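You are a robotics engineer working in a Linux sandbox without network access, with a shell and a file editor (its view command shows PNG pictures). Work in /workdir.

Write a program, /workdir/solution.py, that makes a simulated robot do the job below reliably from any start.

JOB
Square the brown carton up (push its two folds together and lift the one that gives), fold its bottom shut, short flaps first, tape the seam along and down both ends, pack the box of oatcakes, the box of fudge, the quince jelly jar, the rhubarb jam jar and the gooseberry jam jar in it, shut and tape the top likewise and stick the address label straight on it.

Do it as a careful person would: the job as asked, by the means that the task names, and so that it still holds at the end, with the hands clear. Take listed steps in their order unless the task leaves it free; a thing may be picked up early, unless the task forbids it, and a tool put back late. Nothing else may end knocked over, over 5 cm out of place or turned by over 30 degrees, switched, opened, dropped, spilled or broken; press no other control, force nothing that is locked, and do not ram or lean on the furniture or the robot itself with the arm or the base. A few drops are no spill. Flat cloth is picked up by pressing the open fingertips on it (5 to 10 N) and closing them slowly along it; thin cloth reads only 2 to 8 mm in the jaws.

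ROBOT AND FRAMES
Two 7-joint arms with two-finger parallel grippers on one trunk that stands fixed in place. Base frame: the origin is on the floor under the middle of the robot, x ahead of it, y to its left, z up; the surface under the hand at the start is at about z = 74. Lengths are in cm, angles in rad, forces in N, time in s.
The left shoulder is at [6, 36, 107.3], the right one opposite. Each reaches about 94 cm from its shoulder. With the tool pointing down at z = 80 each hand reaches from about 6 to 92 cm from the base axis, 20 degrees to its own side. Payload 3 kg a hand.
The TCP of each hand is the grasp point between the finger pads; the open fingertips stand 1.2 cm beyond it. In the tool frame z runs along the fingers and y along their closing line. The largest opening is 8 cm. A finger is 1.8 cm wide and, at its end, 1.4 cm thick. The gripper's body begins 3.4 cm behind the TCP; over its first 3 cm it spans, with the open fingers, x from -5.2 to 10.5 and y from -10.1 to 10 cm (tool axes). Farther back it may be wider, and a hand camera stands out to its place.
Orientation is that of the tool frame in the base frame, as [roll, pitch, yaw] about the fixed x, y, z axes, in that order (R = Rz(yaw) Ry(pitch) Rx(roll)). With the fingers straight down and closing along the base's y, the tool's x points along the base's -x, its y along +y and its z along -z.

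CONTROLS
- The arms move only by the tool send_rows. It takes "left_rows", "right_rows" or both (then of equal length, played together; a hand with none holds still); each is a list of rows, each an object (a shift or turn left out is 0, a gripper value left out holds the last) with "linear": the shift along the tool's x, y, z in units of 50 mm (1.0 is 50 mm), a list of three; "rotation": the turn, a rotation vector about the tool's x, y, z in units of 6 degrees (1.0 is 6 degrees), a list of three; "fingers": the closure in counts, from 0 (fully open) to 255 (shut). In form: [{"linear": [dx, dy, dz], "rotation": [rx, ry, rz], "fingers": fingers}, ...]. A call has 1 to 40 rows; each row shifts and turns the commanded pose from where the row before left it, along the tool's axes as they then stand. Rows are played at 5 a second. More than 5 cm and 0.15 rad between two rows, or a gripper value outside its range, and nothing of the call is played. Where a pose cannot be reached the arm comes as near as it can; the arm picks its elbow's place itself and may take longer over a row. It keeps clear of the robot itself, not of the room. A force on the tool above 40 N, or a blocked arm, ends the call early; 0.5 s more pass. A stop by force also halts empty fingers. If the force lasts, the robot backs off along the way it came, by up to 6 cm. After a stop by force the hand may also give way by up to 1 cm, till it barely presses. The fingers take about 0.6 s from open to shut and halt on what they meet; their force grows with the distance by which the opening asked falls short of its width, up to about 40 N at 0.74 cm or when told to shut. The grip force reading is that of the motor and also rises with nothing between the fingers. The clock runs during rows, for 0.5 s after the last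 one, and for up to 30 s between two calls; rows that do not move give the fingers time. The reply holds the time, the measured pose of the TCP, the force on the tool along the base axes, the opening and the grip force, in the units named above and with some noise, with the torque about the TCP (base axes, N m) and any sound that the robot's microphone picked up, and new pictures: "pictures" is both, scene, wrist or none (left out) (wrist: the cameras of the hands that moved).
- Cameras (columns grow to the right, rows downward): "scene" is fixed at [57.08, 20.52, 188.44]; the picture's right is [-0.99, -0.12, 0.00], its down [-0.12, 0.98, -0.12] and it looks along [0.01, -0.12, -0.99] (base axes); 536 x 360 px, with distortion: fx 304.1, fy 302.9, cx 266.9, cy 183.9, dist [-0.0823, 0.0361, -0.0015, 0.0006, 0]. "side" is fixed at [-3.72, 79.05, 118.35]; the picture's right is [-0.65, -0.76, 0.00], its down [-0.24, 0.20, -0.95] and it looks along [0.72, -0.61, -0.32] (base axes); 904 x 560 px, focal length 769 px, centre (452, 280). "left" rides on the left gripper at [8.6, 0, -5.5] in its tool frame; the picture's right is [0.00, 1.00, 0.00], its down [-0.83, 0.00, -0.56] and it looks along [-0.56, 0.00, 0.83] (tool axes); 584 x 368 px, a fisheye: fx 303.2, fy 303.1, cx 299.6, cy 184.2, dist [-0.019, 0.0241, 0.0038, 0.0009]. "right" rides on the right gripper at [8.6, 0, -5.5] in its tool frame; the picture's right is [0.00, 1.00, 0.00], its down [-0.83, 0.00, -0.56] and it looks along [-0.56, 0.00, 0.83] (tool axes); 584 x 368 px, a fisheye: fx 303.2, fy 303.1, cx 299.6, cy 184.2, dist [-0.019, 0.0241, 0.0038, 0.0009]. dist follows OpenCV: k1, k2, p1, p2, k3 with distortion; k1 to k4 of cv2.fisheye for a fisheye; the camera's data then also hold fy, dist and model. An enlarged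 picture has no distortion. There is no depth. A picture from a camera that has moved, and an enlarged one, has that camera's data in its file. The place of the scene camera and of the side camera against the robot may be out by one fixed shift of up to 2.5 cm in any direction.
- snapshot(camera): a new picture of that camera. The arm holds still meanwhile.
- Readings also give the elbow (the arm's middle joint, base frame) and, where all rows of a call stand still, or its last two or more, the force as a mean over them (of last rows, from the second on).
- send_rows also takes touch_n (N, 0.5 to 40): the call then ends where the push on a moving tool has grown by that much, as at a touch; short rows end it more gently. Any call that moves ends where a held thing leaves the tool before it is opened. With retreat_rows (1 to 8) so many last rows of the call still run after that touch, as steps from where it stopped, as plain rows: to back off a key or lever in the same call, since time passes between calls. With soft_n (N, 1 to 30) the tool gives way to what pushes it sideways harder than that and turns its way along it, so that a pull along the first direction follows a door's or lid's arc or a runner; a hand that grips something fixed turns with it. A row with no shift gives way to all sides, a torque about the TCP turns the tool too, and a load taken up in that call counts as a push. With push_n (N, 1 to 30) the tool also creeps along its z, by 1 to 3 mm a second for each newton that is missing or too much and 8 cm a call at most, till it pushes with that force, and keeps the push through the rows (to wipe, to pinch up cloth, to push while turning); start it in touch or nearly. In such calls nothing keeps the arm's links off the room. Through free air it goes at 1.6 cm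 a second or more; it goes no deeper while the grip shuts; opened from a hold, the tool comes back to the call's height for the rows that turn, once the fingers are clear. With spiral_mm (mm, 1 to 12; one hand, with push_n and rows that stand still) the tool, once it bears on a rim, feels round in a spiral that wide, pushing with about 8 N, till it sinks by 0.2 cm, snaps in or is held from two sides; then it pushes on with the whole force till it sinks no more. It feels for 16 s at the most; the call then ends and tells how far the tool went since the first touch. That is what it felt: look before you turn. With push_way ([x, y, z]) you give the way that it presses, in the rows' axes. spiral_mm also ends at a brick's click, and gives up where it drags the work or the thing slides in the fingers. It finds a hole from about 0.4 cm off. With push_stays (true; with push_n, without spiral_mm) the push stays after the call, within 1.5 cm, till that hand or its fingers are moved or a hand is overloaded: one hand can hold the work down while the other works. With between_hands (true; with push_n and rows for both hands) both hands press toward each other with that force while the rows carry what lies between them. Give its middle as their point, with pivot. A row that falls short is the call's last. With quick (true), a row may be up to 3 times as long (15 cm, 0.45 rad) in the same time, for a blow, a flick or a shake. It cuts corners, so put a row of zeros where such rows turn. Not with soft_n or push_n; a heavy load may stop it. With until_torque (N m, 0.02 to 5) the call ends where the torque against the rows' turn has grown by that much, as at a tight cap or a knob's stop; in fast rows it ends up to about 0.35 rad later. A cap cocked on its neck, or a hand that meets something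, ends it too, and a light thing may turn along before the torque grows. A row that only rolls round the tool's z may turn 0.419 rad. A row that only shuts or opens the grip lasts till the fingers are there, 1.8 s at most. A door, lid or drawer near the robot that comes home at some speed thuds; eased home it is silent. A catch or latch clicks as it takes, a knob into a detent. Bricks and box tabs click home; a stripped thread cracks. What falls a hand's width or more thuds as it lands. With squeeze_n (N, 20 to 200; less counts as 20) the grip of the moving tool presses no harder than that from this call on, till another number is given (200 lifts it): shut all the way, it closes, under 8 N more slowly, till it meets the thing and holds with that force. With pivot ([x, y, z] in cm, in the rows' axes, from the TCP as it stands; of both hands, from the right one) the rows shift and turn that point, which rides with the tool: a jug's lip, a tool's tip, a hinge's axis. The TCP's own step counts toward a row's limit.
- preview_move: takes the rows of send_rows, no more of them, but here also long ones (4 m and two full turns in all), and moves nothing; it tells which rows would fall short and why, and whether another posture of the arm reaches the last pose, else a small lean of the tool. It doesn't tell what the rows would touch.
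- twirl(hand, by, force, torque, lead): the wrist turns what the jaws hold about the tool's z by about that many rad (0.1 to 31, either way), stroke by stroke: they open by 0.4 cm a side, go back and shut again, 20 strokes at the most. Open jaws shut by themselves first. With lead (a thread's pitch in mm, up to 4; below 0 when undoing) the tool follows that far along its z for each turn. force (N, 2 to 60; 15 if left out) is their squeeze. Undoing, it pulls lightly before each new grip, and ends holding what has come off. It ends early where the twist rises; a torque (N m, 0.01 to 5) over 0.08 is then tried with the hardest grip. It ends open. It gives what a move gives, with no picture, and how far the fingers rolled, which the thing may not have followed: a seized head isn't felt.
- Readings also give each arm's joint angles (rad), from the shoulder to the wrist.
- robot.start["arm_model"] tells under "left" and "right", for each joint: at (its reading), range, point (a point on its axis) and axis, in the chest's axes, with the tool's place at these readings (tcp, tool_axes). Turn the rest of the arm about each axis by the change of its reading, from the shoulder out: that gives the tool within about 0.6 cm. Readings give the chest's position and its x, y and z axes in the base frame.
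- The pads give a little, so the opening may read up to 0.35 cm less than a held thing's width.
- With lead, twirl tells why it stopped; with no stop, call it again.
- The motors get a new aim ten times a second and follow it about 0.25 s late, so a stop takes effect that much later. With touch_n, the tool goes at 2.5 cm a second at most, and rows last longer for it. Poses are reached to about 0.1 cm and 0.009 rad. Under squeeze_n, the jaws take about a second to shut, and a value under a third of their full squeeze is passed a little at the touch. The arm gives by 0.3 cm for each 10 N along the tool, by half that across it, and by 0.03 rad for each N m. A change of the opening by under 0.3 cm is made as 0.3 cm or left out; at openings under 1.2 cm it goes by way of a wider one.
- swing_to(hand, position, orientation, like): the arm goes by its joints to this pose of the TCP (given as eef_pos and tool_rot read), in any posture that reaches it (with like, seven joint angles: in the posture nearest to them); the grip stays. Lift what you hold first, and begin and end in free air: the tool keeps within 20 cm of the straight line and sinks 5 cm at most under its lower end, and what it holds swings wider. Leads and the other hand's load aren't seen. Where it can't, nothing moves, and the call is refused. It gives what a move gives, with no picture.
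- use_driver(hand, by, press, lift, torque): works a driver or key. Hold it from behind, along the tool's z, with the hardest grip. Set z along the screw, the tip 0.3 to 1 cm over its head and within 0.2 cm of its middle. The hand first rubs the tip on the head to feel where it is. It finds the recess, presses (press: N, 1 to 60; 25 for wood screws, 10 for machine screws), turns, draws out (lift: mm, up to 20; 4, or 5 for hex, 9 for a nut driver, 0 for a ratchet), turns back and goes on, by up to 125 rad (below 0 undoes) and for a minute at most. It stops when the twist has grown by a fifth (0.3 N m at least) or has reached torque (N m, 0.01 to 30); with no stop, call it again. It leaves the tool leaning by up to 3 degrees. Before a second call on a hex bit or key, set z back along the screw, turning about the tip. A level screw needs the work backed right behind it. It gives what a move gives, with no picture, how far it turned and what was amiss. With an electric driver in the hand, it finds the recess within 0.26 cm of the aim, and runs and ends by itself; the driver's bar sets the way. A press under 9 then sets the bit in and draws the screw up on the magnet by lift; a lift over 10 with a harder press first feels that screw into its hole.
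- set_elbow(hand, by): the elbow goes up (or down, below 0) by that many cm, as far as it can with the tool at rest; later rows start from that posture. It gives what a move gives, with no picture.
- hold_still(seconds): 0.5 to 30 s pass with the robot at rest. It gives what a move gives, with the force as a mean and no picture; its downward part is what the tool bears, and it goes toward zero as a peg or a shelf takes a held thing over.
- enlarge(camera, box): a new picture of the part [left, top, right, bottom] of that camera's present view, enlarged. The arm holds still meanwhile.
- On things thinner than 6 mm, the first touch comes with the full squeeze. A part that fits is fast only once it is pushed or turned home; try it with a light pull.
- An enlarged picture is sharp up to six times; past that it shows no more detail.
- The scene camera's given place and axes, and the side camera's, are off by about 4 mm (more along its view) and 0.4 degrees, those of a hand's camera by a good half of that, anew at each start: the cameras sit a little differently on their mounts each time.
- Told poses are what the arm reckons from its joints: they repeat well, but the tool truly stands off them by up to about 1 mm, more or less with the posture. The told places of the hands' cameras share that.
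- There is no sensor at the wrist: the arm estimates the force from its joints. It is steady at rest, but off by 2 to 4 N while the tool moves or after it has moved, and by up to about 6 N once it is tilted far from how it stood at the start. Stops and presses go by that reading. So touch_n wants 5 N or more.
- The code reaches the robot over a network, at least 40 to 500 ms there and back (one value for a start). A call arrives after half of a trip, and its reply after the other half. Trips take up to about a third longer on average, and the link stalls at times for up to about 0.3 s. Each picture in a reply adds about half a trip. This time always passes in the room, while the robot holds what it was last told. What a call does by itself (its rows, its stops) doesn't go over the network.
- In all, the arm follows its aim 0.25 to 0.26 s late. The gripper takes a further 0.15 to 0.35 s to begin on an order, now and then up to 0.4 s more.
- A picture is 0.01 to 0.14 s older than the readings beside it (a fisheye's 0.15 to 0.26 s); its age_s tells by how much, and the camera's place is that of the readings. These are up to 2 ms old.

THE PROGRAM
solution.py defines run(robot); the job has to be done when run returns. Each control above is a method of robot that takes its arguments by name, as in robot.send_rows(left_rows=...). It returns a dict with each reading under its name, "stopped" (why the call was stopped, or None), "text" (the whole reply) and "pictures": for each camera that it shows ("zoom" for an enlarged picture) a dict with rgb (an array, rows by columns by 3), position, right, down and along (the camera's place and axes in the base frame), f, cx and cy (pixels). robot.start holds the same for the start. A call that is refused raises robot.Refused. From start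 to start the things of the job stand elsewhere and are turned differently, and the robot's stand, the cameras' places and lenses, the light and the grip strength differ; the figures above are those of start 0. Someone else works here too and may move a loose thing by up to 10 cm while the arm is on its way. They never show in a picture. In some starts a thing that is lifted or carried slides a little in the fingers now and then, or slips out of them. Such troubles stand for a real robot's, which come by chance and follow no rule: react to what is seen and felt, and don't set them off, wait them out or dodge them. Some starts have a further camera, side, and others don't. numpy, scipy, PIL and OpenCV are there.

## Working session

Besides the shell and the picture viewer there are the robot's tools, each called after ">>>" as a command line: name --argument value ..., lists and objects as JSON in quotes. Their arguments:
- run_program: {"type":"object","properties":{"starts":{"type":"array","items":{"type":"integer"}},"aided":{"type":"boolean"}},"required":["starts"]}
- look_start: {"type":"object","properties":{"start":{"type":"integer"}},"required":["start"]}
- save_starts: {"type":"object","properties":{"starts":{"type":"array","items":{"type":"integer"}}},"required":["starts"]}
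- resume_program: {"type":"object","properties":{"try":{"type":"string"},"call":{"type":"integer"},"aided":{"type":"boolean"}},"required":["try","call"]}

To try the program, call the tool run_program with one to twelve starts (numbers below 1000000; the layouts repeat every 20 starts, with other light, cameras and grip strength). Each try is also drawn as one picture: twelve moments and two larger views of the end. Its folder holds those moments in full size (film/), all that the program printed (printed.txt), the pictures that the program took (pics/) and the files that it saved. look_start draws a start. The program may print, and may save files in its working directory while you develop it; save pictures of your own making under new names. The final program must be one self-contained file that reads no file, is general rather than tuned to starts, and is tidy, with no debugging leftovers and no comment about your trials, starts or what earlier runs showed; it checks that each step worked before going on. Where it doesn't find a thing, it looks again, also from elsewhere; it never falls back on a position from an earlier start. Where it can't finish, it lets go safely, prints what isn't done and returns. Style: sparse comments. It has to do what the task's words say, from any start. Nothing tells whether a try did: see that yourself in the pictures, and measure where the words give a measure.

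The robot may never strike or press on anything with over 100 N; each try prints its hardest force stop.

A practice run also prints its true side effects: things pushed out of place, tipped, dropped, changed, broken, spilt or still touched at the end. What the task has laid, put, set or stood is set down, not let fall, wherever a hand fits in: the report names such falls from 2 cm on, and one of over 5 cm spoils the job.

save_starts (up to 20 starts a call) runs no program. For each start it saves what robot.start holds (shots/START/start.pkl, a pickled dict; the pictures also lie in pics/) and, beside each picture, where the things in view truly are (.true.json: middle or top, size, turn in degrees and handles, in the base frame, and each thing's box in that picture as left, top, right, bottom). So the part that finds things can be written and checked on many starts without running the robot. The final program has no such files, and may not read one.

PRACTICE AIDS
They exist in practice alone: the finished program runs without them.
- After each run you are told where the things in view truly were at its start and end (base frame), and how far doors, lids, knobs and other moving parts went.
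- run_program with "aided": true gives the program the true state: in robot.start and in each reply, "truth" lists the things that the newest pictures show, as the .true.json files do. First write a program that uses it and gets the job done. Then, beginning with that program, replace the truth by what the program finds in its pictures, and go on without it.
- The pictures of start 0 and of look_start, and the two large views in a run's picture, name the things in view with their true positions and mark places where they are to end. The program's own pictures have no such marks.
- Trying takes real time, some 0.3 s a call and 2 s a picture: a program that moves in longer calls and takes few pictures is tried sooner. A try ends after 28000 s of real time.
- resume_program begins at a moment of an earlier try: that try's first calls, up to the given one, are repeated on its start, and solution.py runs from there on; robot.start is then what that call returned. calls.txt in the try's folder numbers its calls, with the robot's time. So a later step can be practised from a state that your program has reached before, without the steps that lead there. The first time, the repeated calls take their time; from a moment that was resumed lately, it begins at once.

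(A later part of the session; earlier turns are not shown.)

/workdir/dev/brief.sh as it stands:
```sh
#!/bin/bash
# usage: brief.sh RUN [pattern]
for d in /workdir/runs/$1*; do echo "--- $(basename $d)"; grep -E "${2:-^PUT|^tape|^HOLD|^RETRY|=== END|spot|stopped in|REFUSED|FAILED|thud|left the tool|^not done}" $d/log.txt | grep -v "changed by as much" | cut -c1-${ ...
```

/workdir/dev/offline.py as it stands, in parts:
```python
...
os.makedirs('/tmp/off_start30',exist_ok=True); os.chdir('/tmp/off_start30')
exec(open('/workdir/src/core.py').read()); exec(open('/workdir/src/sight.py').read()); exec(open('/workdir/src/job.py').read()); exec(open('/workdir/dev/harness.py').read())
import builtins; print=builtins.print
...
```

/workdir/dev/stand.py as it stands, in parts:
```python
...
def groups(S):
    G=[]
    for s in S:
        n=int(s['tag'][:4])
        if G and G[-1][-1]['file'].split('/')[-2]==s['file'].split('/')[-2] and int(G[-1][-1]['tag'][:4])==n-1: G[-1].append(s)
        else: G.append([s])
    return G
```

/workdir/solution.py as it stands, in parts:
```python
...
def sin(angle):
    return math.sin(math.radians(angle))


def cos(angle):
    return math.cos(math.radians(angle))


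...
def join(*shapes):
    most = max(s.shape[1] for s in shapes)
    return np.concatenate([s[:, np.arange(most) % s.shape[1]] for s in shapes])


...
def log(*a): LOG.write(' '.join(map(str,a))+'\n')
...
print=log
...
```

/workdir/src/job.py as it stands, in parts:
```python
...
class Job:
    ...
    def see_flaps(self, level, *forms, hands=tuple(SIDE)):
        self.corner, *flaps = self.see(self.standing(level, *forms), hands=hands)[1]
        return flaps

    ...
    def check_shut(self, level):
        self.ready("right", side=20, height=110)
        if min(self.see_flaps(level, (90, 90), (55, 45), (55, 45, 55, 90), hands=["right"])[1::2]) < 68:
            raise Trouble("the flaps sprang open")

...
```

View /tmp/m.png

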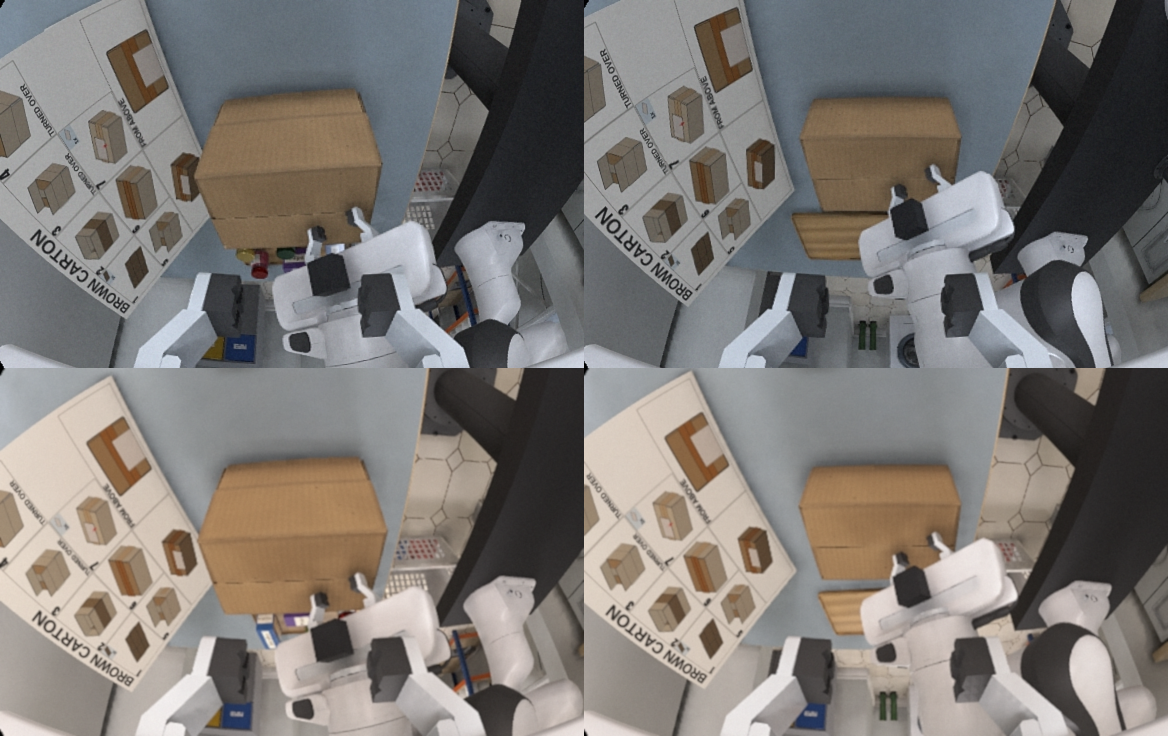

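```bash
cd /workdir; python3 - <<'EOF'
s=open('src/job.py').read()
s=s.replace('''if min(self.see_flaps(level, (90, 90), (55, 45), (55, 45, 55, 90), hands=["right"])[1::2]) < 68:''','''if self.see_flaps(level, (90, 90), (90, 90, 90, 45), hands=["right"])[3] < 68:''')
open('src/job.py','w').write(s)
EOF
grep -n -B8 -A3 "RETRY" runs/077_start58/log.txt | cut -c1-260 | head -60; echo; grep -c "realign" runs/077*/log.txt; dev/brief.sh 077 "^RETRY|=== END|^spot|^edge" 170 | grep -v sprang
```

```text
92-#102 ready:730 t=242 R[ 63.9 -19.8 106. ] F[-1 -2 -1] w4.25
93-#103 ready:732 t=244 R[ 59.4 -27.4 110. ] F[1 0 0] w4.25
94-SEE [60.66 -7.36 -3.66] -> [63.48 -7.92 16.13] 0 [76. 95. 91. 90. 95.] [176 0.007 0.04] cpu 0.5 | true [60.3, -1.4, 85.9] -164.0/90 bb=53 Bw=93 fb=90 ft=-1 lb=90 rb=90 rt=-0 rw=87
95-#105 take_gun:1191 t=248 R[ 66.5 -40.9 106.3] F[ 1 -1  0] w4.25 | [60.3, -1.3, 85.9] -164.0/90 bb=53
96-#107 take_gun:1198 t=252 R[ 63.5 -40.5  83.3] F[ 1 -1  0] w4.83 | [60.3, -1.4, 85.9] -164.0/90 bb=53
97-#108 take_gun:1199 t=255 R[ 63.5 -40.5  78.3] F[0 0 2] w4.83
98-#109 take_gun:1199 t=257 R[ 63.5 -40.5  78.3] F[ 1 -2  0] w2.18
99-#111 take_gun:1203 t=262 R[ 73.3 -37.3  97. ] F[-2 -3 -5] w2.18 | [60.3, -1.4, 85.9] -163.0/90 bb=53 right hand out of reach, approached as far as the arm can: row 15 (row 15: the arm is stretched; short by 0.7 cm and 0.035 rad)
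100:RETRY Astray('a hand did not get where it was sent') [('seal', 1435), ('take_gun', 1203)] [176 0.007 0.04] [152 0.000 0.00]
101-#112 holds:751 t=265
102-HOLD True [0. 0. 0.] pivot -4.3 true pivot -2.4 centre [-4.01  1.75  1.17] grip 25.1
103-#114 return_gun:1214 t=268 R[ 73.7 -37.9  97.1] F[-1 -2 -5] w2.18 right hand out of reach, approached as far as the arm can: row 1 (row 1: the arm is stretched; short by 1.0 cm and 0.035 rad)

runs/077_start50/log.txt:0
runs/077_start51/log.txt:0
runs/077_start53/log.txt:0
runs/077_start57/log.txt:0
runs/077_start58/log.txt:4
runs/077_start64/log.txt:0
runs/077_start69/log.txt:0
runs/077_start79/log.txt:0
--- 077_start50
edge 37.0 gun [ 61.17 -33.54  -1.17] label [ 55.15 -48.56  -2.26] items [array([ 65.51,  41.5 , 106.96]), array([59.21, 31.89, 16.67]), array([46.01, 37.75,  0.  ]), arra
edge 37.0 gun [ 61.17 -33.54  -1.17] label [ 55.15 -48.56  -2.26] items [array([ 65.51,  41.5 , 106.96]), array([59.21, 31.89, 16.67]), array([46.01, 37.75,  0.  ]), arra
spot [56.  3.  0.]
=== END call 426 t=822
--- 077_start51
edge 32.0 gun [ 56.92 -18.5    0.67] label [ 52.83 -35.36  14.49] items [array([46.98, 52.68, 13.71]), array([ 56.18,  46.07, 102.86]), array([49.34, 33.44,  0.  ]), arra
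edge 32.0 gun [ 56.92 -18.5    0.67] label [ 52.83 -35.36  14.49] items [array([46.98, 52.68, 13.71]), array([ 56.18,  46.07, 102.86]), array([49.34, 33.44,  0.  ]), arra
spot [49.  9.  0.]
RETRY Trouble('the tape does not cover the seam and both ends') [('seal', 1438)] [367 0.000 0.15]
RETRY Trouble('the tape does not cover the seam and both ends') [('seal', 1438)] [446 0.003 0.01]
RETRY Trouble('the tape gun slid in the fingers') [('seal', 1436), ('tape', 1386)] [138 0.005 0.01] [159 0.000 0.00]
RETRY Trouble('the tape gun slid in the fingers') [('seal', 1436), ('tape', 1386)] [137 0.008 0.01] [156 0.000 0.00]
RETRY Trouble('stopped in row 17 (right hand): the held thing left the tool; the commanded pose is now the measured one') [('seal', 1435), ('take_gun', 1203)] [136 0.005 
RETRY Trouble('stopped in row 12 (right hand): the held thing left the tool; the commanded pose is now the measured one') [('seal', 1435), ('take_gun', 1203)] [138 0.004 
RETRY Astray('a hand did not get where it was sent') [('seal', 1432), ('fetch_gun', 1341), ('rehang_gun', 1277)] [587 0.001 0.00] [587 0.000 0.00] [2699 0.029 0.04] [2427
--- 077_start53
edge 42.0 gun [ 66.08 -28.5   -0.24] label [ 58.09 -45.04 -15.95] items [array([64.52, 34.49, 93.44]), array([72.89, 42.26,  2.6 ]), array([84.29, 33.45,  0.  ]), array([
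edge 42.0 gun [ 66.08 -28.5   -0.24] label [ 58.09 -45.04 -15.95] items [array([64.52, 34.49, 93.44]), array([72.89, 42.26,  2.6 ]), array([84.29, 33.45,  0.  ]), array([
spot [56.5  5.   0. ]
RETRY Trouble('stopped in row 4 (left hand): the held thing left the tool; the commanded pose is now the measured one') [('pack', 1602), ('put_logged', 1796), ('put_in', 
=== END call 463 t=875
--- 077_start57
edge 37.0 gun [ 62.23 -28.63  -1.48] label [ 52.02 -46.65  12.61] items [array([63.46, 38.29, 90.41]), array([55.02, 30.3 ,  2.04]), array([43.98, 38.98,  0.  ]), array([
edge 37.0 gun [ 62.23 -28.63  -1.48] label [ 52.02 -46.65  12.61] items [array([63.46, 38.29, 90.41]), array([55.02, 30.3 ,  2.04]), array([43.98, 38.98,  0.  ]), array([
spot [54.  4.  0.]
=== END call 429 t=839
--- 077_start58
edge 47.5 gun [ 71.27 -38.37  -1.23] label [ 62.79 -56.25  15.64] items [array([ 70.55,  37.71, 145.16]), array([71.  , 26.43, 54.31]), array([57.12, 23.2 ,  0.  ]), arra
edge 47.5 gun [ 71.27 -38.37  -1.23] label [ 62.79 -56.25  15.64] items [array([ 70.55,  37.71, 145.16]), array([71.  , 26.43, 54.31]), array([57.12, 23.2 ,  0.  ]), arra
spot [60.5 -7.   0. ]
RETRY Astray('a hand did not get where it was sent') [('seal', 1435), ('take_gun', 1203)] [176 0.007 0.04] [152 0.000 0.00]
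=== END call 519 t=1178
--- 077_start64
edge 47.5 gun [ 71.14 -20.73   0.95] label [ 66.58 -36.21  -1.49] items [array([89.42, 43.56, 44.95]), array([ 76.06,  43.99, 132.51]), array([75.85, 58.49,  0.  ]), arra
edge 47.5 gun [ 71.14 -20.73   0.95] label [ 66.58 -36.21  -1.49] items [array([89.42, 43.56, 44.95]), array([ 76.06,  43.99, 132.51]), array([75.85, 58.49,  0.  ]), arra
spot [59. 14.  0.]
=== END call 435 t=798
--- 077_start69
edge 32.5 gun [ 56.53 -35.05  -2.69] label [ 52.96 -50.64  -1.84] items [array([47.61, 26.83, 93.48]), array([55.66, 34.72,  4.59]), array([67.28, 26.2 ,  0.  ]), array([
edge 32.5 gun [ 56.53 -35.05  -2.69] label [ 52.96 -50.64  -1.84] items [array([47.61, 26.83, 93.48]), array([55.66, 34.72,  4.59]), array([67.28, 26.2 ,  0.  ]), array([
spot [54.  0.  0.]
--- 077_start79
edge 26.5 gun [ 51.37 -28.79   0.5 ] label [ 46.15 -44.17  -6.94] items [array([42.23, 42.93, 63.26]), array([ 53.38,  44.9 , 151.12]), array([58.45, 31.45,  0.  ]), arra
edge 26.5 gun [ 51.37 -28.79   0.5 ] label [ 46.15 -44.17  -6.94] items [array([42.23, 42.93, 63.26]), array([ 53.38,  44.9 , 151.12]), array([58.45, 31.45,  0.  ]), arra
spot [49.  8.  0.]
RETRY Trouble('the tape does not cover the seam and both ends') [('seal', 1438)] [376 0.000 0.19]
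RETRY Trouble('the tape does not cover the seam and both ends') [('seal', 1438)] [370 0.000 0.19]
RETRY Trouble('the tape gun slid in the fingers') [('seal', 1436), ('tape', 1386)] [167 0.000 0.14] [176 0.000 0.00]
RETRY Trouble('the tape does not cover the seam and both ends') [('seal', 1438)] [386 0.000 0.19]
RETRY Trouble('the tape does not cover the seam and both ends') [('seal', 1438)] [378 0.000 0.19]
RETRY Trouble('the tape does not cover the seam and both ends') [('seal', 1438)] [386 0.000 0.17]
```

```bash
cd /workdir; sed -n '66,175p' runs/077_start58/log.txt | cut -c1-235 | grep -v "^#[0-9]* \(ready\|aside\|locate_gun\)" | head -80
```

```text
SEE [60.61 -7.17 -0.69] -> [60.55 -7.15 -0.65] 0 [78.  1. -0.  2.  3.] [537 0.000 0.09] cpu 0.8 | true [62.1, -0.1, 85.9] 180.0/90 bb=0 bt=0 Bw=102 fb=0 lb=0 lw=78 rb=-0 rw=78
#78 crease_short_flap:1068 t=174 L[50.4 -5.  99.5] F[-1  2  0] w0.00
#79 crease_short_flap:1069 t=181 L[57.5 -5.1 90.4] F[-3  1  4] w0.00 | [61.7, 0.2, 85.9] 177.0/90 bb=-2 ft=2 rb=103
#80 crease_short_flap:1070 t=185 L[ 55.5  -5.  102.7] F[-2  1  0] w0.00 | [61.7, 0.2, 85.9] 177.0/90 bb=-2 Bw=94 ft=2 lw=86 rb=53 rw=86
#81 crease_short_flap:1068 t=187 L[70.8 -5.3 99.5] F[0 1 0] w0.00 | [61.7, 0.2, 85.9] 177.0/90 bb=-2 Bw=94 lw=86 rb=53 rw=86
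#82 crease_short_flap:1069 t=194 L[63.6 -5.2 90.4] F[-2  3  5] w0.00 | [61.5, -0.3, 85.9] 177.0/90 bb=-2 lb=102 rb=62
#83 crease_short_flap:1070 t=198 L[ 65.6  -5.2 102.5] F[-1  1  0] w0.00 | [61.5, -0.3, 85.9] 177.0/90 bb=-2 lb=52 rb=53
SEE [60.55 -7.15 -0.65] -> [60.66 -7.36 -3.66] 0 [88. 68.  1. 44. -3.] [427 0.000 0.08] cpu 0.8 | true [61.5, -0.3, 85.9] 177.0/90 bb=-2 bt=2 Bw=93 fb=0 ft=-0 lb=52 lw=87 rb=53
#90 fold_long_flaps:1099 t=209 L[61.  -3.7 97.7] F[-3  2  0] w7.99
#91 fold_long_flaps:1100 t=211 L[61.  -3.8 92.1] F[-2  3  8] w7.96 | [62.7, -0.4, 85.9] 176.0/90 bb=-2 lb=87 rb=86
#92 begin:1092 t=214 R[ 64.2 -15.2  99.9] F[ 0 -2  0] w4.25 | [62.7, -0.4, 85.9] 176.0/90 bb=-2 lb=88 rb=87
#93 begin:1093 t=217 R[ 64.5 -11.4  97.2] F[-1 -5  6] w4.22 | [62.6, -0.3, 85.9] 176.0/90 bb=39 Bw=92 lb=88 lw=88 rb=88
#94 fold_long_flaps:1102 t=220 L[ 61.3   2.5 103.7] F[-1  1 -1] w4.22 | [62.6, -0.2, 85.9] 176.0/90 bb=39 Bw=92 lb=83 lw=88 rb=88
#95 fold_long_flaps:1106 t=223 R[64.6 -9.4 92.4] F[ 0 -2  6] w4.22 | [62.7, -0.8, 85.9] 176.0/90 bt=4 Bw=92 lw=88
#96 begin:1092 t=225 L[57.2  0.4 99.9] F[-3  1  0] w4.22
#97 begin:1093 t=230 L[56.9 -4.3 96.4] F[-5  1  7] w4.22 | [62.7, -0.8, 85.9] 176.0/90 bt=4 fb=46
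#98 fold_long_flaps:1108 t=233 L[56.9 -5.3 93.4] F[0 2 5] w4.18 | [62.7, -0.8, 85.9] 176.0/90 bt=4 fb=76
#99 hold_seam:1116 t=236 L[56.3 -7.  93.2] F[-6  7 18] w4.18 R[64.8 -9.9 92.4] F[ 3 -9  5] w4.18 | [60.5, -1.5, 85.9] -165.0/90 bt=4 fb=78
#100 hold_seam:1117 t=238
#101 fold_long_flaps:1110 t=240 L[56.3 -7.1 92.3] F[-4  1  8] w4.22 R[ 63.8 -19.8 104.6] F[-1 -2  0] w4.25 | [60.3, -1.4, 85.9] -164.0/90 bb=53 bt=2
SEE [60.66 -7.36 -3.66] -> [63.48 -7.92 16.13] 0 [76. 95. 91. 90. 95.] [176 0.007 0.04] cpu 0.5 | true [60.3, -1.4, 85.9] -164.0/90 bb=53 Bw=93 fb=90 ft=-1 lb=90 rb=90 rt=-0 rw=87
#105 take_gun:1191 t=248 R[ 66.5 -40.9 106.3] F[ 1 -1  0] w4.25 | [60.3, -1.3, 85.9] -164.0/90 bb=53
#107 take_gun:1198 t=252 R[ 63.5 -40.5  83.3] F[ 1 -1  0] w4.83 | [60.3, -1.4, 85.9] -164.0/90 bb=53
#108 take_gun:1199 t=255 R[ 63.5 -40.5  78.3] F[0 0 2] w4.83
#109 take_gun:1199 t=257 R[ 63.5 -40.5  78.3] F[ 1 -2  0] w2.18
#111 take_gun:1203 t=262 R[ 73.3 -37.3  97. ] F[-2 -3 -5] w2.18 | [60.3, -1.4, 85.9] -163.0/90 bb=53 right hand out of reach, approached as far as the arm can: row 15 (row 15: the arm is stretched; short by 0.7 cm and 0.035 rad)
RETRY Astray('a hand did not get where it was sent') [('seal', 1435), ('take_gun', 1203)] [176 0.007 0.04] [152 0.000 0.00]
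#112 holds:751 t=265
HOLD True [0. 0. 0.] pivot -4.3 true pivot -2.4 centre [-4.01  1.75  1.17] grip 25.1
#114 return_gun:1214 t=268 R[ 73.7 -37.9  97.1] F[-1 -2 -5] w2.18 right hand out of reach, approached as far as the arm can: row 1 (row 1: the arm is stretched; short by 1.0 cm and 0.035 rad)
#115 holds:751 t=271
#116 lower_and_release:746 t=272
#117 lower_and_release:747 t=275 L[56.3 -7.1 92.4] F[-2  2  3] w4.22 R[ 73.7 -37.9  93.2] F[-1 -3  0] w2.18 | [60.3, -1.3, 85.9] -163.0/90 bb=53 fb=88 rb=89 stopped in row 5 (right hand): the force on the tool changed by as much as was
#118 release:742 t=276 R[ 73.7 -37.9  93.2] F[-1 -3  0] w4.69
#119 let_go:768 t=278 R[ 75.3 -42.3  96.4] F[-1 -3  0] w4.69 | [60.3, -1.4, 85.9] -163.0/90 bb=53 fb=88 rb=89 right hand out of reach, approached as far as the arm can: row 5 (row 5: the arm is stretched; short by 2.4 cm and 0.0 rad)
#120 let_go:768 t=281 L[ 55.5  -6.1 106.5] F[ 0  1 -2] w4.22 | [60.1, -1.5, 85.9] -163.0/90 bb=52 fb=52 lb=89 rb=89
SEE [63.48 -7.92 16.13] -> [62.11 -8.37 17.2 ] 0 [ 85. 104. 100.  89.  90.] [330 0.004 0.14] cpu 0.8 | true [60.1, -1.5, 85.9] -163.0/90 bb=52 bt=1 Bw=93 fb=52 ft=1 lb=89 lw=87 rb=89
GUNPOSE gun [ 71.5 -33.9  74.6] head -23 slope 4 roll 1 TRUE gun [ 71.1 -33.8  74. ] head -21 slope 0 roll -0 ERR end 0.7 roll 0.6
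#134 rehang_gun:1276 t=321 R[ 56.4 -30.8 106. ] F[-1 -1  2] w7.99
#135 rehang_gun:1277 t=324 R[ 56.4 -30.7  85. ] F[ 1 -1  3] w6.49 | [60.1, -1.5, 85.9] -163.0/90 bb=52 rb=89
#136 rehang_gun:1278 t=328 R[ 54.4 -29.6  76.3] F[ 0 -2  1] w6.49
#137 rehang_gun:1279 t=331 R[ 54.4 -29.6  76.3] F[ 0 -1  1] w2.24
#138 rehang_gun:1287 t=339 R[ 74.6 -38.2 106. ] F[-1 -1 -4] w2.21 | [60.1, -1.5, 85.9] -163.0/90 bb=52 fb=52 lb=89 rb=89
#139 rehang_gun:1297 t=344 R[ 72.1 -39.8 106. ] F[ 0 -1 -4] w2.21
#140 rehang_gun:1304 t=352 R[ 54.1 -39.6  78.4] F[-1  0 -1] w2.21 | [60.1, -1.5, 85.9] -163.0/90 bb=52 rb=89
#141 release:742 t=354 R[ 54.1 -39.6  78.4] F[0 0 1] w7.96
#142 rehang_gun:1308 t=357 R[ 54.  -39.7 102.4] F[0 1 0] w7.96 | [60.1, -1.5, 85.9] -163.0/90 bb=52 fb=52 rb=89
SEE [62.11 -8.37 17.2 ] -> [62.1  -8.34 16.68] 0 [ 86. 101.  78.  90.  82.] [344 0.004 0.12] cpu 0.8 | true [60.1, -1.5, 85.9] -163.0/90 bb=52 bt=1 Bw=93 fb=52 ft=1 lb=89 lw=87 rb=89
GUNPOSE gun [ 71.8 -37.3  74.2] head -0 slope 1 roll -2 TRUE gun [ 71.6 -37.2  74. ] head 1 slope -0 roll -0 ERR end 0.4 roll 0.2
SEE [62.1  -8.34 16.68] -> [62.14 -8.36 16.55] 0 [85. 96. 93. 90. 91.] [349 0.004 0.13] cpu 0.7 | true [60.1, -1.5, 85.9] -163.0/90 bb=52 bt=1 Bw=93 fb=52 ft=1 lb=89 lw=87 rb=89
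#168 realign:1021 t=420 L[58.3  4.1 80.6] F[-1  0  0] w0.00 R[ 65.8 -20.9  80.6] F[0 0 2] w0.00 | [60.1, -1.5, 85.9] -163.0/90 bb=52 fb=52 lb=89
#169 realign:1022 t=422 L[59.   2.5 80.6] F[-4 10 -1] w0.00 R[ 65.3 -19.3  80.6] F[  3 -10   0] w0.00 | [60.2, -1.5, 85.9] -163.0/90 bb=52 fb=52 lb=89
#170 realign:1023 t=425 L[60.6  4.3 80.6] F[-4  9  0] w0.00 R[ 60.4 -18.4  80.6] F[-1 -8 -1] w0.00 | [60.7, 0.2, 85.9] -180.0/90 bb=52 fb=52 lb=89
#171 realign:1024 t=428 L[ 60.5   7.6 102.6] F[-2  1 -1] w0.00 R[ 60.5 -21.6 102.6] F[ 0 -2  0] w0.00 | [60.6, 0.2, 85.9] -180.0/90 bb=52 fb=52 lb=89 rb=89
SEE [60.5 -7.   0. ] -> [60.44 -6.92 -0.2 ] 0 [ 86.  97.  94. 101.  93.] [327 0.002 0.17] cpu 0.8 | true [60.6, 0.2, 85.9] -180.0/90 bb=52 bt=1 Bw=93 fb=52 ft=0 lb=89 lw=87 rb=89
#178 shut:1141 t=440 L[56.  -6.8 94.2] F[-2  2  8] w4.25 | [60.1, -0.6, 85.9] -176.0/90 bb=74 bt=2 fb=67 lb=89 rb=89
#179 hold_seam:1116 t=442 L[56.  -7.  92.5] F[-3 -2  8] w4.22 | [60.1, -0.4, 85.9] -176.0/90 bb=88 fb=87 ft=2
#180 hold_seam:1117 t=444 L[56.  -6.9 92.3] F[-3 -2 12] w4.22 | [60.1, -0.4, 85.9] -176.0/90 ft=2
SEE [60.44 -6.92 -0.2 ] -> [59.97 -7.54  2.49] 0 [90. 89. 90. 92. 90.] [167 0.000 0.07] cpu 0.6 | true [60.1, -0.4, 85.9] -176.0/90 bb=90 Bw=93 fb=90 lb=90 lw=87 rb=90 rt=-0 rw=87
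#183 take_gun:1191 t=450 R[ 67.  -39.8 106.3] F[0 0 1] w0.00 | [60.1, -0.4, 85.9] -176.0/90
#185 take_gun:1198 t=454 R[ 64.  -39.8  83.4] F[0 0 0] w4.79
#186 take_gun:1199 t=457 R[ 64.  -39.8  78.2] F[0 0 1] w4.79
#187 take_gun:1199 t=459 R[ 64.  -39.7  78.3] F[-2  0  1] w2.18
#189 take_gun:1203 t=464 R[ 76.1 -38.6  97.9] F[-1 -4 -6] w2.18 | [60.1, -0.4, 85.9] -176.0/90 ft=2
#190 tape:1383 t=467 R[ 71.  -24.6 112.5] F[-3 -4 -7] w2.18
#191 tape:1384 t=469 R[ 71.8 -20.3 112.5] F[-2 -4 -5] w2.18 | [60.1, -0.5, 85.9] -176.0/90
HOLD True [0. 0. 0.] pivot -3.8 true pivot -2.0 centre [-3.95  1.7   1.23] grip 25.0
#193 tape:1388 t=472 R[ 73.1  -8.3 105.1] F[ 0 -3 -6] w2.18 | [60.1, -0.4, 85.9] -176.0/90 ft=2
#194 press:1363 t=473 R[ 72.4  -8.4 105.1] F[-1 -4 -4] w2.18
#195 press:1363 t=474 R[ 72.1  -8.4 105.1] F[ 0 -3 -7] w2.18
#196 press:1363 t=475 R[ 72.   -8.4 105.1] F[ 2 -3 -6] w2.18
#197 press:1363 t=477 R[ 71.7  -8.5 105.1] F[ 2 -4 -5] w2.18
#198 press:1363 t=478 R[ 71.5  -8.5 105.1] F[ 3 -5 -6] w2.18 heard: rip
```

```bash
cd /workdir; cat > dev/folds.py <<'EOF'
import re,glob,sys,math,numpy as np
np.set_printoptions(precision=1,suppress=True,linewidth=200)
for d in sorted(sum([glob.glob('/workdir/runs/%s*'%r) for r in sys.argv[1:]],[])):
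    L=open(d+'/log.txt').read().split('\n'); cur=None; lw=88; rows=[]; est=None; n=0
    for l in L:
        m=re.search(r'\| (?:true )?\[([-\d.]+), ([-\d.]+), ([-\d.]+)\] ([-\d.]+)/',l)
        if l.startswith('SEE'):
            e=re.search(r'-> \[([^\]]*)\]',l); 
            if rows:
                if n<2 and cur[2]>82: print(d.split('/')[-1][:11],' '.join(rows))
                rows=[]; n+=1
            est=[float(x) for x in e.group(1).split()]
        if m:
            cur=[float(x) for x in m.groups()]
            k=re.search(r' lw=(\d+)',l); b=re.search(r' Bw=(\d+)',l)
            lw=int(k.group(1)) if k else 180-int(b.group(1)) if b else 87
        if re.match(r'#\d+ (fold_long|begin|hold_seam)',l) and cur:
            h=(cur[3]+90)%180-90; c=np.array(cur[:2])-.175*np.array([-math.sin(math.radians(h)),math.cos(math.radians(h))])-7*np.array([math.cos(math.radians(h+lw)),math.sin(math.radians(h+lw))])
            F=[np.linalg.norm([int(x) for x in f.split()]) for f in re.findall(r'F\[([^\]]*)\]',l)]
            rows.append('%4.1f,%4.1f,%2.0f(%2.0f)'%(*(c-est[:2]),h-est[2],max(F+[0])))
EOF
python3 dev/folds.py 069 074 077 | awk '{$3="";print}' | cut -c1-230; sed -n '1276,1278p' runs/077_start51/solution.py; tail -22 runs/077_start51/log.txt | cut -c1-250
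```

```text
069_start30 -0.1,  3) 1.0, 0.0,-1( 5) 1.0, 0.1,-1( 1) 1.0, 0.2,-1( 8) 1.0, 0.2,-1( 2) 0.8,-0.4,-1( 7) 0.8,-0.4,-1( 4) 0.8,-0.4,-1( 6) 0.8,-0.4,-1( 5) 0.7,-0.5, 3( 7) 0.7,-0.5, 3(10) 0.7,-0.6, 3( 1)
069_start39 -0.1,  3) 0.9,-0.1, 0( 5) 0.9,-0.1, 0( 2) 0.9,-0.1, 0( 9) 0.9,-0.1, 0( 0) 0.8,-0.5, 0(10) 0.8,-0.6, 0( 2) 0.8,-0.6, 0( 9) 0.8,-0.6, 0( 9) 0.7,-1.1, 3( 7) 0.7,-1.1, 3( 0) 0.7,-1.2, 3( 2)
069_start41 0.0,  1( 1) 0.6, 0.0,-0( 4) 0.6, 0.0,-0( 2) 0.6, 0.0,-0( 7) 0.6, 0.1,-0( 1) 0.6,-0.4,-0( 7) 0.5,-0.4,-0( 1) 0.5,-0.5,-0( 9) 0.5,-0.5,-0( 6) 0.6,-0.6, 3( 6) 0.6,-0.6, 3(12) 0.6,-0.5, 3( 5)
069_start42 -0.0,  1( 1) 0.7, 0.3,-0( 5) 0.7, 0.3,-0( 1) 0.7, 0.4,-0( 8) 0.7, 0.4,-0( 1) 0.6,-0.2,-0( 7) 0.6,-0.2,-0( 1) 0.6,-0.2,-0( 6) 0.6,-0.3,-0( 6) 0.6,-0.4, 2( 8) 0.6,-0.4, 2( 0) 0.6,-0.4, 2( 2)
069_start45 0.1,-0.1,  2) 0.4, 0.0, 0( 3) 0.4, 0.1, 0( 1) 0.4, 0.1, 0( 8) 0.4, 0.2, 0( 2) 0.3,-0.4, 0( 8) 0.3,-0.5, 0( 2) 0.3,-0.5, 0( 7) 0.3,-0.5, 0( 6) 0.2,-1.1, 9( 5) 0.2,-1.1, 9( 0) 0.2,-1.2, 9( 2)
069_start45 -0.0,-0.0,-0(  -0.0,-0.0,-0( 1) -0.0, 0.2,-0( 8) -0.0, 0.2,-0( 1) -0.0, 0.2,-0( 3) -0.0, 0.2,-0( 0) -0.0, 0.2,-0( 3) -0.0, 0.2,-0( 0) -0.0, 0.1,-0( 2)
069_start46 0.3,-0.3,-0(  1.6,-0.2,-3( 5) 1.6,-0.1,-3( 2) 1.7, 0.1,-3( 9) 1.7, 0.2,-3( 3) 1.6,-0.3,-3( 9) 1.6,-0.3,-3( 3) 1.5,-0.4,-3( 9) 1.6, 0.4,-3( 5) 1.6, 0.3,-3( 6) 1.6, 0.3,-3( 8) 1.6, 0.2,-3( 2)
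069_start47 0.0,  1) 1.3, 0.3,-2( 5) 1.3, 0.4,-2( 3) 1.3, 0.5,-2( 7) 1.3, 0.5,-2( 1) 1.1,-0.1,-2( 7) 1.1,-0.0,-2( 1) 1.1,-0.1,-2( 6) 1.1,-0.1,-2( 4) 1.1,-0.1,-2( 5) 1.1,-0.2,-2( 0) 1.1,-0.2,-2( 2)
069_start47 -0.1,  3) -0.1, 0.2,-0( 0)
069_start48 0.1,-0.0,  2) 1.4, 0.1,-2( 6) 1.3, 0.1,-2( 1) 1.4, 0.1,-2( 8) 1.3, 0.2,-2( 0) 1.2,-0.2,-2( 8) 1.2,-0.3,-2( 2) 1.2,-0.3,-2( 8) 1.2,-0.3,-2( 8) 1.2,-0.9, 2( 8) 1.2,-0.9, 2( 0) 1.2,-1.0, 2( 2)
074_start50 -0.2,-0.2,-1(  1.0,-0.3,-2( 5) 1.0,-0.2,-2( 2) 1.0,-0.2,-2( 6) 1.0,-0.1,-2( 3) 0.9,-0.6,-2( 8) 0.9,-0.6,-2( 1) 0.9,-0.7,-2( 6) 0.9,-0.5,-2( 4) 0.9,-0.6,-1( 7) 0.9,-0.6,-1( 0) 0.9,-0.7,-1( 2)
074_start50 -0.1,-0.3,  -0.1,-0.4, 5(13)
074_start52 -0.1,  3) 1.0, 0.2,-1( 4) 1.0, 0.2,-1( 2) 1.0, 0.2,-1( 8) 1.1, 0.3,-1( 5) 0.9,-0.3,-1( 8) 0.9,-0.3,-1( 2) 0.9,-0.4,-1( 4) 0.9,-0.4,-1( 2) 0.8,-0.4,-1( 4) 0.8,-0.4,-1(11) 0.8,-0.4,-1( 2)
074_start52 0.0,  2) 0.0, 0.4,-0( 1) 0.1, 0.9,-0( 8) 0.1, 1.0,-0( 3) 0.1, 0.9,-0( 4) 0.1, 0.9,-0( 2) 0.2, 0.8, 1( 3) 0.2, 0.8, 1(10) 0.2, 0.8, 1( 2)
074_start53 0.1,  0( 1) 1.5, 0.2,-3( 5) 1.5, 0.2,-3( 1) 1.6, 0.3,-3( 6) 1.6, 0.4,-3( 2) 1.4,-0.2,-2( 5) 1.4,-0.2,-2( 4) 1.4,-0.3,-2( 7) 1.4,-0.2,-2( 5) 1.3,-0.8, 3( 4) 1.3,-0.8, 3( 0) 1.3,-0.8, 3( 1)
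074_start54 -0.2,  2) 1.0,-0.0,-2( 4) 1.0, 0.1,-2( 1) 1.0, 0.1,-2( 5) 1.0, 0.2,-2( 1) 0.9,-0.2,-2( 8) 0.9,-0.3,-2( 3) 0.8,-0.3,-2( 9) 0.8,-0.3,-2( 8) 0.8,-0.3,-2( 8) 0.8,-0.3,-2( 0) 0.8,-0.3,-2( 2)
074_start55 -0.1,  1) 1.0, 0.1,-1( 5) 1.0, 0.1,-1( 2) 1.0, 0.1,-1( 4) 1.2, 0.2,-0( 0) 1.1,-0.4,-0( 2) 0.9,-0.4,-1( 0) 0.9,-0.5,-1( 7) 0.9,-0.4,-1( 5) 0.9,-0.5, 2( 5) 0.9,-0.5, 2( 0) 0.9,-0.5, 2( 4)
074_start56 0.0,-0.1,  1) 0.8, 0.1,-2( 6) 0.8, 0.2,-2( 2) 0.9, 0.2,-2(10) 0.9, 0.3,-2( 2) 0.7,-0.3,-2( 9) 0.7,-0.3,-2( 3) 0.7,-0.3,-2( 8) 0.8, 0.5,-2( 5) 0.8,-0.0,-1( 5) 0.8,-0.0,-1( 9) 0.8,-0.0,-1( 5)
074_start57 -0.1,-0.1,-0(  1.3,-0.1,-2( 6) 1.3, 0.0,-2( 4) 1.3, 0.0,-2( 5) 1.3, 0.0,-2( 2) 1.1,-0.4,-2( 6) 1.0,-0.5,-2( 1) 1.0,-0.5,-2( 7) 1.1, 0.2,-2( 4) 1.0,-0.4,-2( 5) 1.0,-0.4,-2( 0) 1.0,-0.5,-2( 4)
074_start58 -0.1,  2) -0.6, 0.4, 3(28) -0.6, 0.4, 3( 1) -0.8, 1.2,-2(11) -0.8, 1.4,-2( 7) -0.4, 5.2, 1( 6)
074_start59 0.1,  2) 1.3,-0.1,-1( 6) 1.3,-0.1,-1( 2) 1.3,-0.1,-1( 8) 1.3, 0.0,-1( 3) 1.2,-0.4,-1( 7) 1.2,-0.5,-1( 1) 1.2,-0.5,-1( 7) 1.0,-0.4,-2( 4) 1.1,-0.5,-1( 3) 1.1,-0.6,-1( 0) 1.1,-0.5,-1( 2)
077_start50 -0.3,-0.2,-1(  0.8,-0.2,-2( 5) 0.9,-0.1,-2( 1) 0.9,-0.1,-2( 7) 0.9,-0.0,-2( 2) 0.8,-0.4,-2( 6) 0.8,-0.4,-2( 0) 0.8,-0.5,-2( 6) 0.8,-0.3,-2( 5) 0.7,-0.3,-2( 7) 0.7,-0.4,-2( 0) 0.7,-0.4,-2( 4)
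077_start51 0.1,-0.0,-0(  1.4,-0.0,-1( 6) 1.4,-0.0,-1( 2) 1.4,-0.0,-1( 6) 1.4, 0.1,-1( 2) 1.3,-0.4,-1( 9) 1.3,-0.4,-1( 2) 1.3,-0.4,-1( 8) 1.3,-0.4,-1( 6) 1.1,-0.8, 2( 7) 1.1,-0.9, 2( 0) 1.1,-0.9, 2( 0)
077_start51 0.1,-0.6,  9) 0.1,-0.6, 3(14)
077_start53 0.1,  0( 1) 1.0, 0.2,-2( 4) 1.0, 0.3,-1( 1) 1.0, 0.4,-2( 7) 1.0, 0.5,-2( 1) 0.9,-0.1,-2( 7) 0.9,-0.1,-2( 2) 0.8,-0.2,-2( 6) 0.8,-0.2,-2( 6) 0.8,-0.3,-1( 6) 0.8,-0.3,-1(11) 0.8,-0.3,-1( 2)
077_start57 -0.0,-0.0,  3) 1.2, 0.0,-2( 6) 1.2, 0.0,-2( 4) 1.2, 0.0,-2( 5) 1.2, 0.1,-2( 2) 1.1,-0.4,-2( 4) 1.1,-0.4,-2( 1) 1.1,-0.4,-2( 8) 1.1,-0.4,-2( 5) 1.1,-0.8, 4( 4) 1.1,-0.8, 4( 0) 1.1,-0.9, 4( 4)
077_start58 0.1,-0.1,  4) 1.2,-0.2,-0( 9) 1.2,-0.2,-0( 2) 1.2,-0.1,-0( 8) 1.2, 0.0,-0( 2) 1.3,-0.6,-0( 6) 1.3,-0.6,-0( 3) 1.2,-0.6,-0( 9) 1.2,-0.6,-0( 5) 1.3,-1.2,19(20) 1.3,-1.2,19( 0) 1.3,-1.0,20( 9)
077_start58 -0.2,-0.7,  9) -0.2,-0.7, 4(13)
077_start64 -0.0,  0( 1) -1.1, 0.5, 2( 5) -1.2, 0.5, 2( 3) -1.0, 0.6, 2( 9) -1.0, 0.7, 2( 1) -1.2, 0.0, 2(10) -1.2,-0.1, 2( 1) -1.2,-0.1, 2( 7) -1.2,-0.1, 2( 4) -1.2,-0.3, 5( 4) -1.2,-0.4, 5( 0) -1.2,-0.4, 5( 6)
077_start69 -0.1,-0.0,-0(  1.2,-0.0,-2( 5) 1.3,-0.0,-2( 2) 1.3, 0.1,-2( 8) 1.4, 0.1,-2( 2) 1.1,-0.4,-2( 8) 1.1,-0.5,-2( 2) 1.1,-0.5,-2( 5) 1.2,-0.2,-3( 4) 1.2,-0.9, 6( 7) 1.2,-0.9, 6( 0) 1.2,-0.9, 6( 0)
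077_start79 -0.0,  0( 3) 0.5, 0.3, 0( 6) 0.4, 0.4, 0( 3) 0.5, 0.5, 0( 7) 0.5, 0.5, 0( 3) 0.4,-0.2, 0( 9) 0.4,-0.2, 0( 2) 0.4,-0.2, 0( 8) 0.4,-0.2, 0( 8) 0.3,-0.2, 0( 8) 0.3,-0.3, 0( 0) 0.3,-0.2, 0( 0)
077_start79 -0.1,  0( 6) -0.1, 0.1, 0( 0)
        arms.swing("right", (vec(*back[:2], 106), axes))
        arms.go("right", (back + Z * 4, axes, 6.5), (back, axes, 6.5))
        arms.go("right", (point, axes, 6.5), step=1.0, touch_n=8)
#741 aside:735 t=1326 L[ 45.1  41.3 112. ] F[ 1 -1  1] w4.21
#742 locate_gun:1317 t=1329 R[ 51. -24. 118.] F[ 0  1 -2] w8.00
#743 locate_gun:1318 t=1330
#745 locate_gun:1325 t=1333 R[ 47.  -21.9 106. ] F[ 2 -2  0] w8.00
#747 locate_gun:1325 t=1337 R[ 55.  -29.9 106. ] F[ 0 -1  0] w8.00
GUNPOSE gun [ 59.2 -21.1  74.8] head 11 slope 6 roll -0 TRUE gun [ 59. -21.  74.] head 12 slope -0 roll 0 ERR end 1.0 roll 0.8
#749 rehang_gun:1276 t=1344 R[ 38.1 -27.7 106. ] F[1 0 0] w8.00 j4:0.02 | [48.2, 14.7, 79.0] 7.0/90 bt=35 ft=35 lt=88
#750 rehang_gun:1277 t=1345 R[ 38.1 -27.8 103.4] F[ 2 -1 -1] w6.50 j4:0.00 right hand out of reach, approached as far as the arm can: row 2 (row 2: the arm would meet the robot's body; short by 1.5 cm and 0.0 rad)
RETRY Astray('a hand did not get where it was sent') [('seal', 1432), ('fetch_gun', 1341), ('rehang_gun', 1277)] [587 0.001 0.00] [587 0.000 0.00] [2699 0.029 0.04] [2427 0.433 0.14] [2713 0.025 0.03] [2701 0.023 0.03]
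#751 let_go:768 t=1346 R[ 35.6 -28.2 107.8] F[1 1 0] w6.50 j4:0.02 | [48.2, 14.7, 79.0] 7.0/90 bt=35 ft=35 lt=88 rt=88
#752 ready:732 t=1348 L[ 47.7  20.5 114. ] F[1 2 1] w4.21
#753 ready:732 t=1351 R[ 50.8  -5.4 114. ] F[ 1 -1  0] w6.50
SEE [49.18  7.48  6.73] -> [49.21  7.52  7.1 ] 0 [92. 76. 38. 77. 37.] [438 0.003 0.01] cpu 0.5 | true [48.2, 14.7, 79.0] 7.0/90 bb=90 bt=35 Bw=93 fb=90 ft=35 lt=88 lw=87 rt=88
#756 aside:735 t=1354 L[ 45.   41.1 112. ] F[1 1 2] w4.21
#757 locate_gun:1317 t=1357 R[ 51.1 -24.  118. ] F[ 0 -1 -1] w6.50
#758 locate_gun:1318 t=1358 R[ 51.1 -24.  118. ] F[ 0 -1 -1] w8.00
#760 locate_gun:1325 t=1362 R[ 46.8 -21.8 106. ] F[1 0 1] w8.00
#762 locate_gun:1325 t=1365 R[ 54.7 -29.8 106. ] F[ 1  0 -2] w8.00
GUNPOSE gun [ 59.3 -21.2  74.8] head 10 slope 6 roll -1 TRUE gun [ 59. -21.  74.] head 12 slope -0 roll 0 ERR end 1.0 roll 0.8
#764 rehang_gun:1276 t=1372 R[ 38.1 -27.6 106. ] F[2 1 2] w8.00 j4:0.02 | [48.2, 14.7, 79.0] 7.0/90 bt=35 ft=35 lt=88
#765 rehang_gun:1277 t=1373 R[ 38.1 -27.6 103.2] F[1 0 0] w6.50 j4:0.00 right hand out of reach, approached as far as the arm can: row 2 (row 2: the arm would meet the robot's body; short by 1.3 cm and 0.0 rad)
FAILED Astray('a hand did not get where it was sent') [('whole', 1816), ('persist', 777), ('<lambda>', 1680), ('seal', 1432), ('fetch_gun', 1341), ('rehang_gun', 1277), ('go', 211), ('move', 207)]
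```

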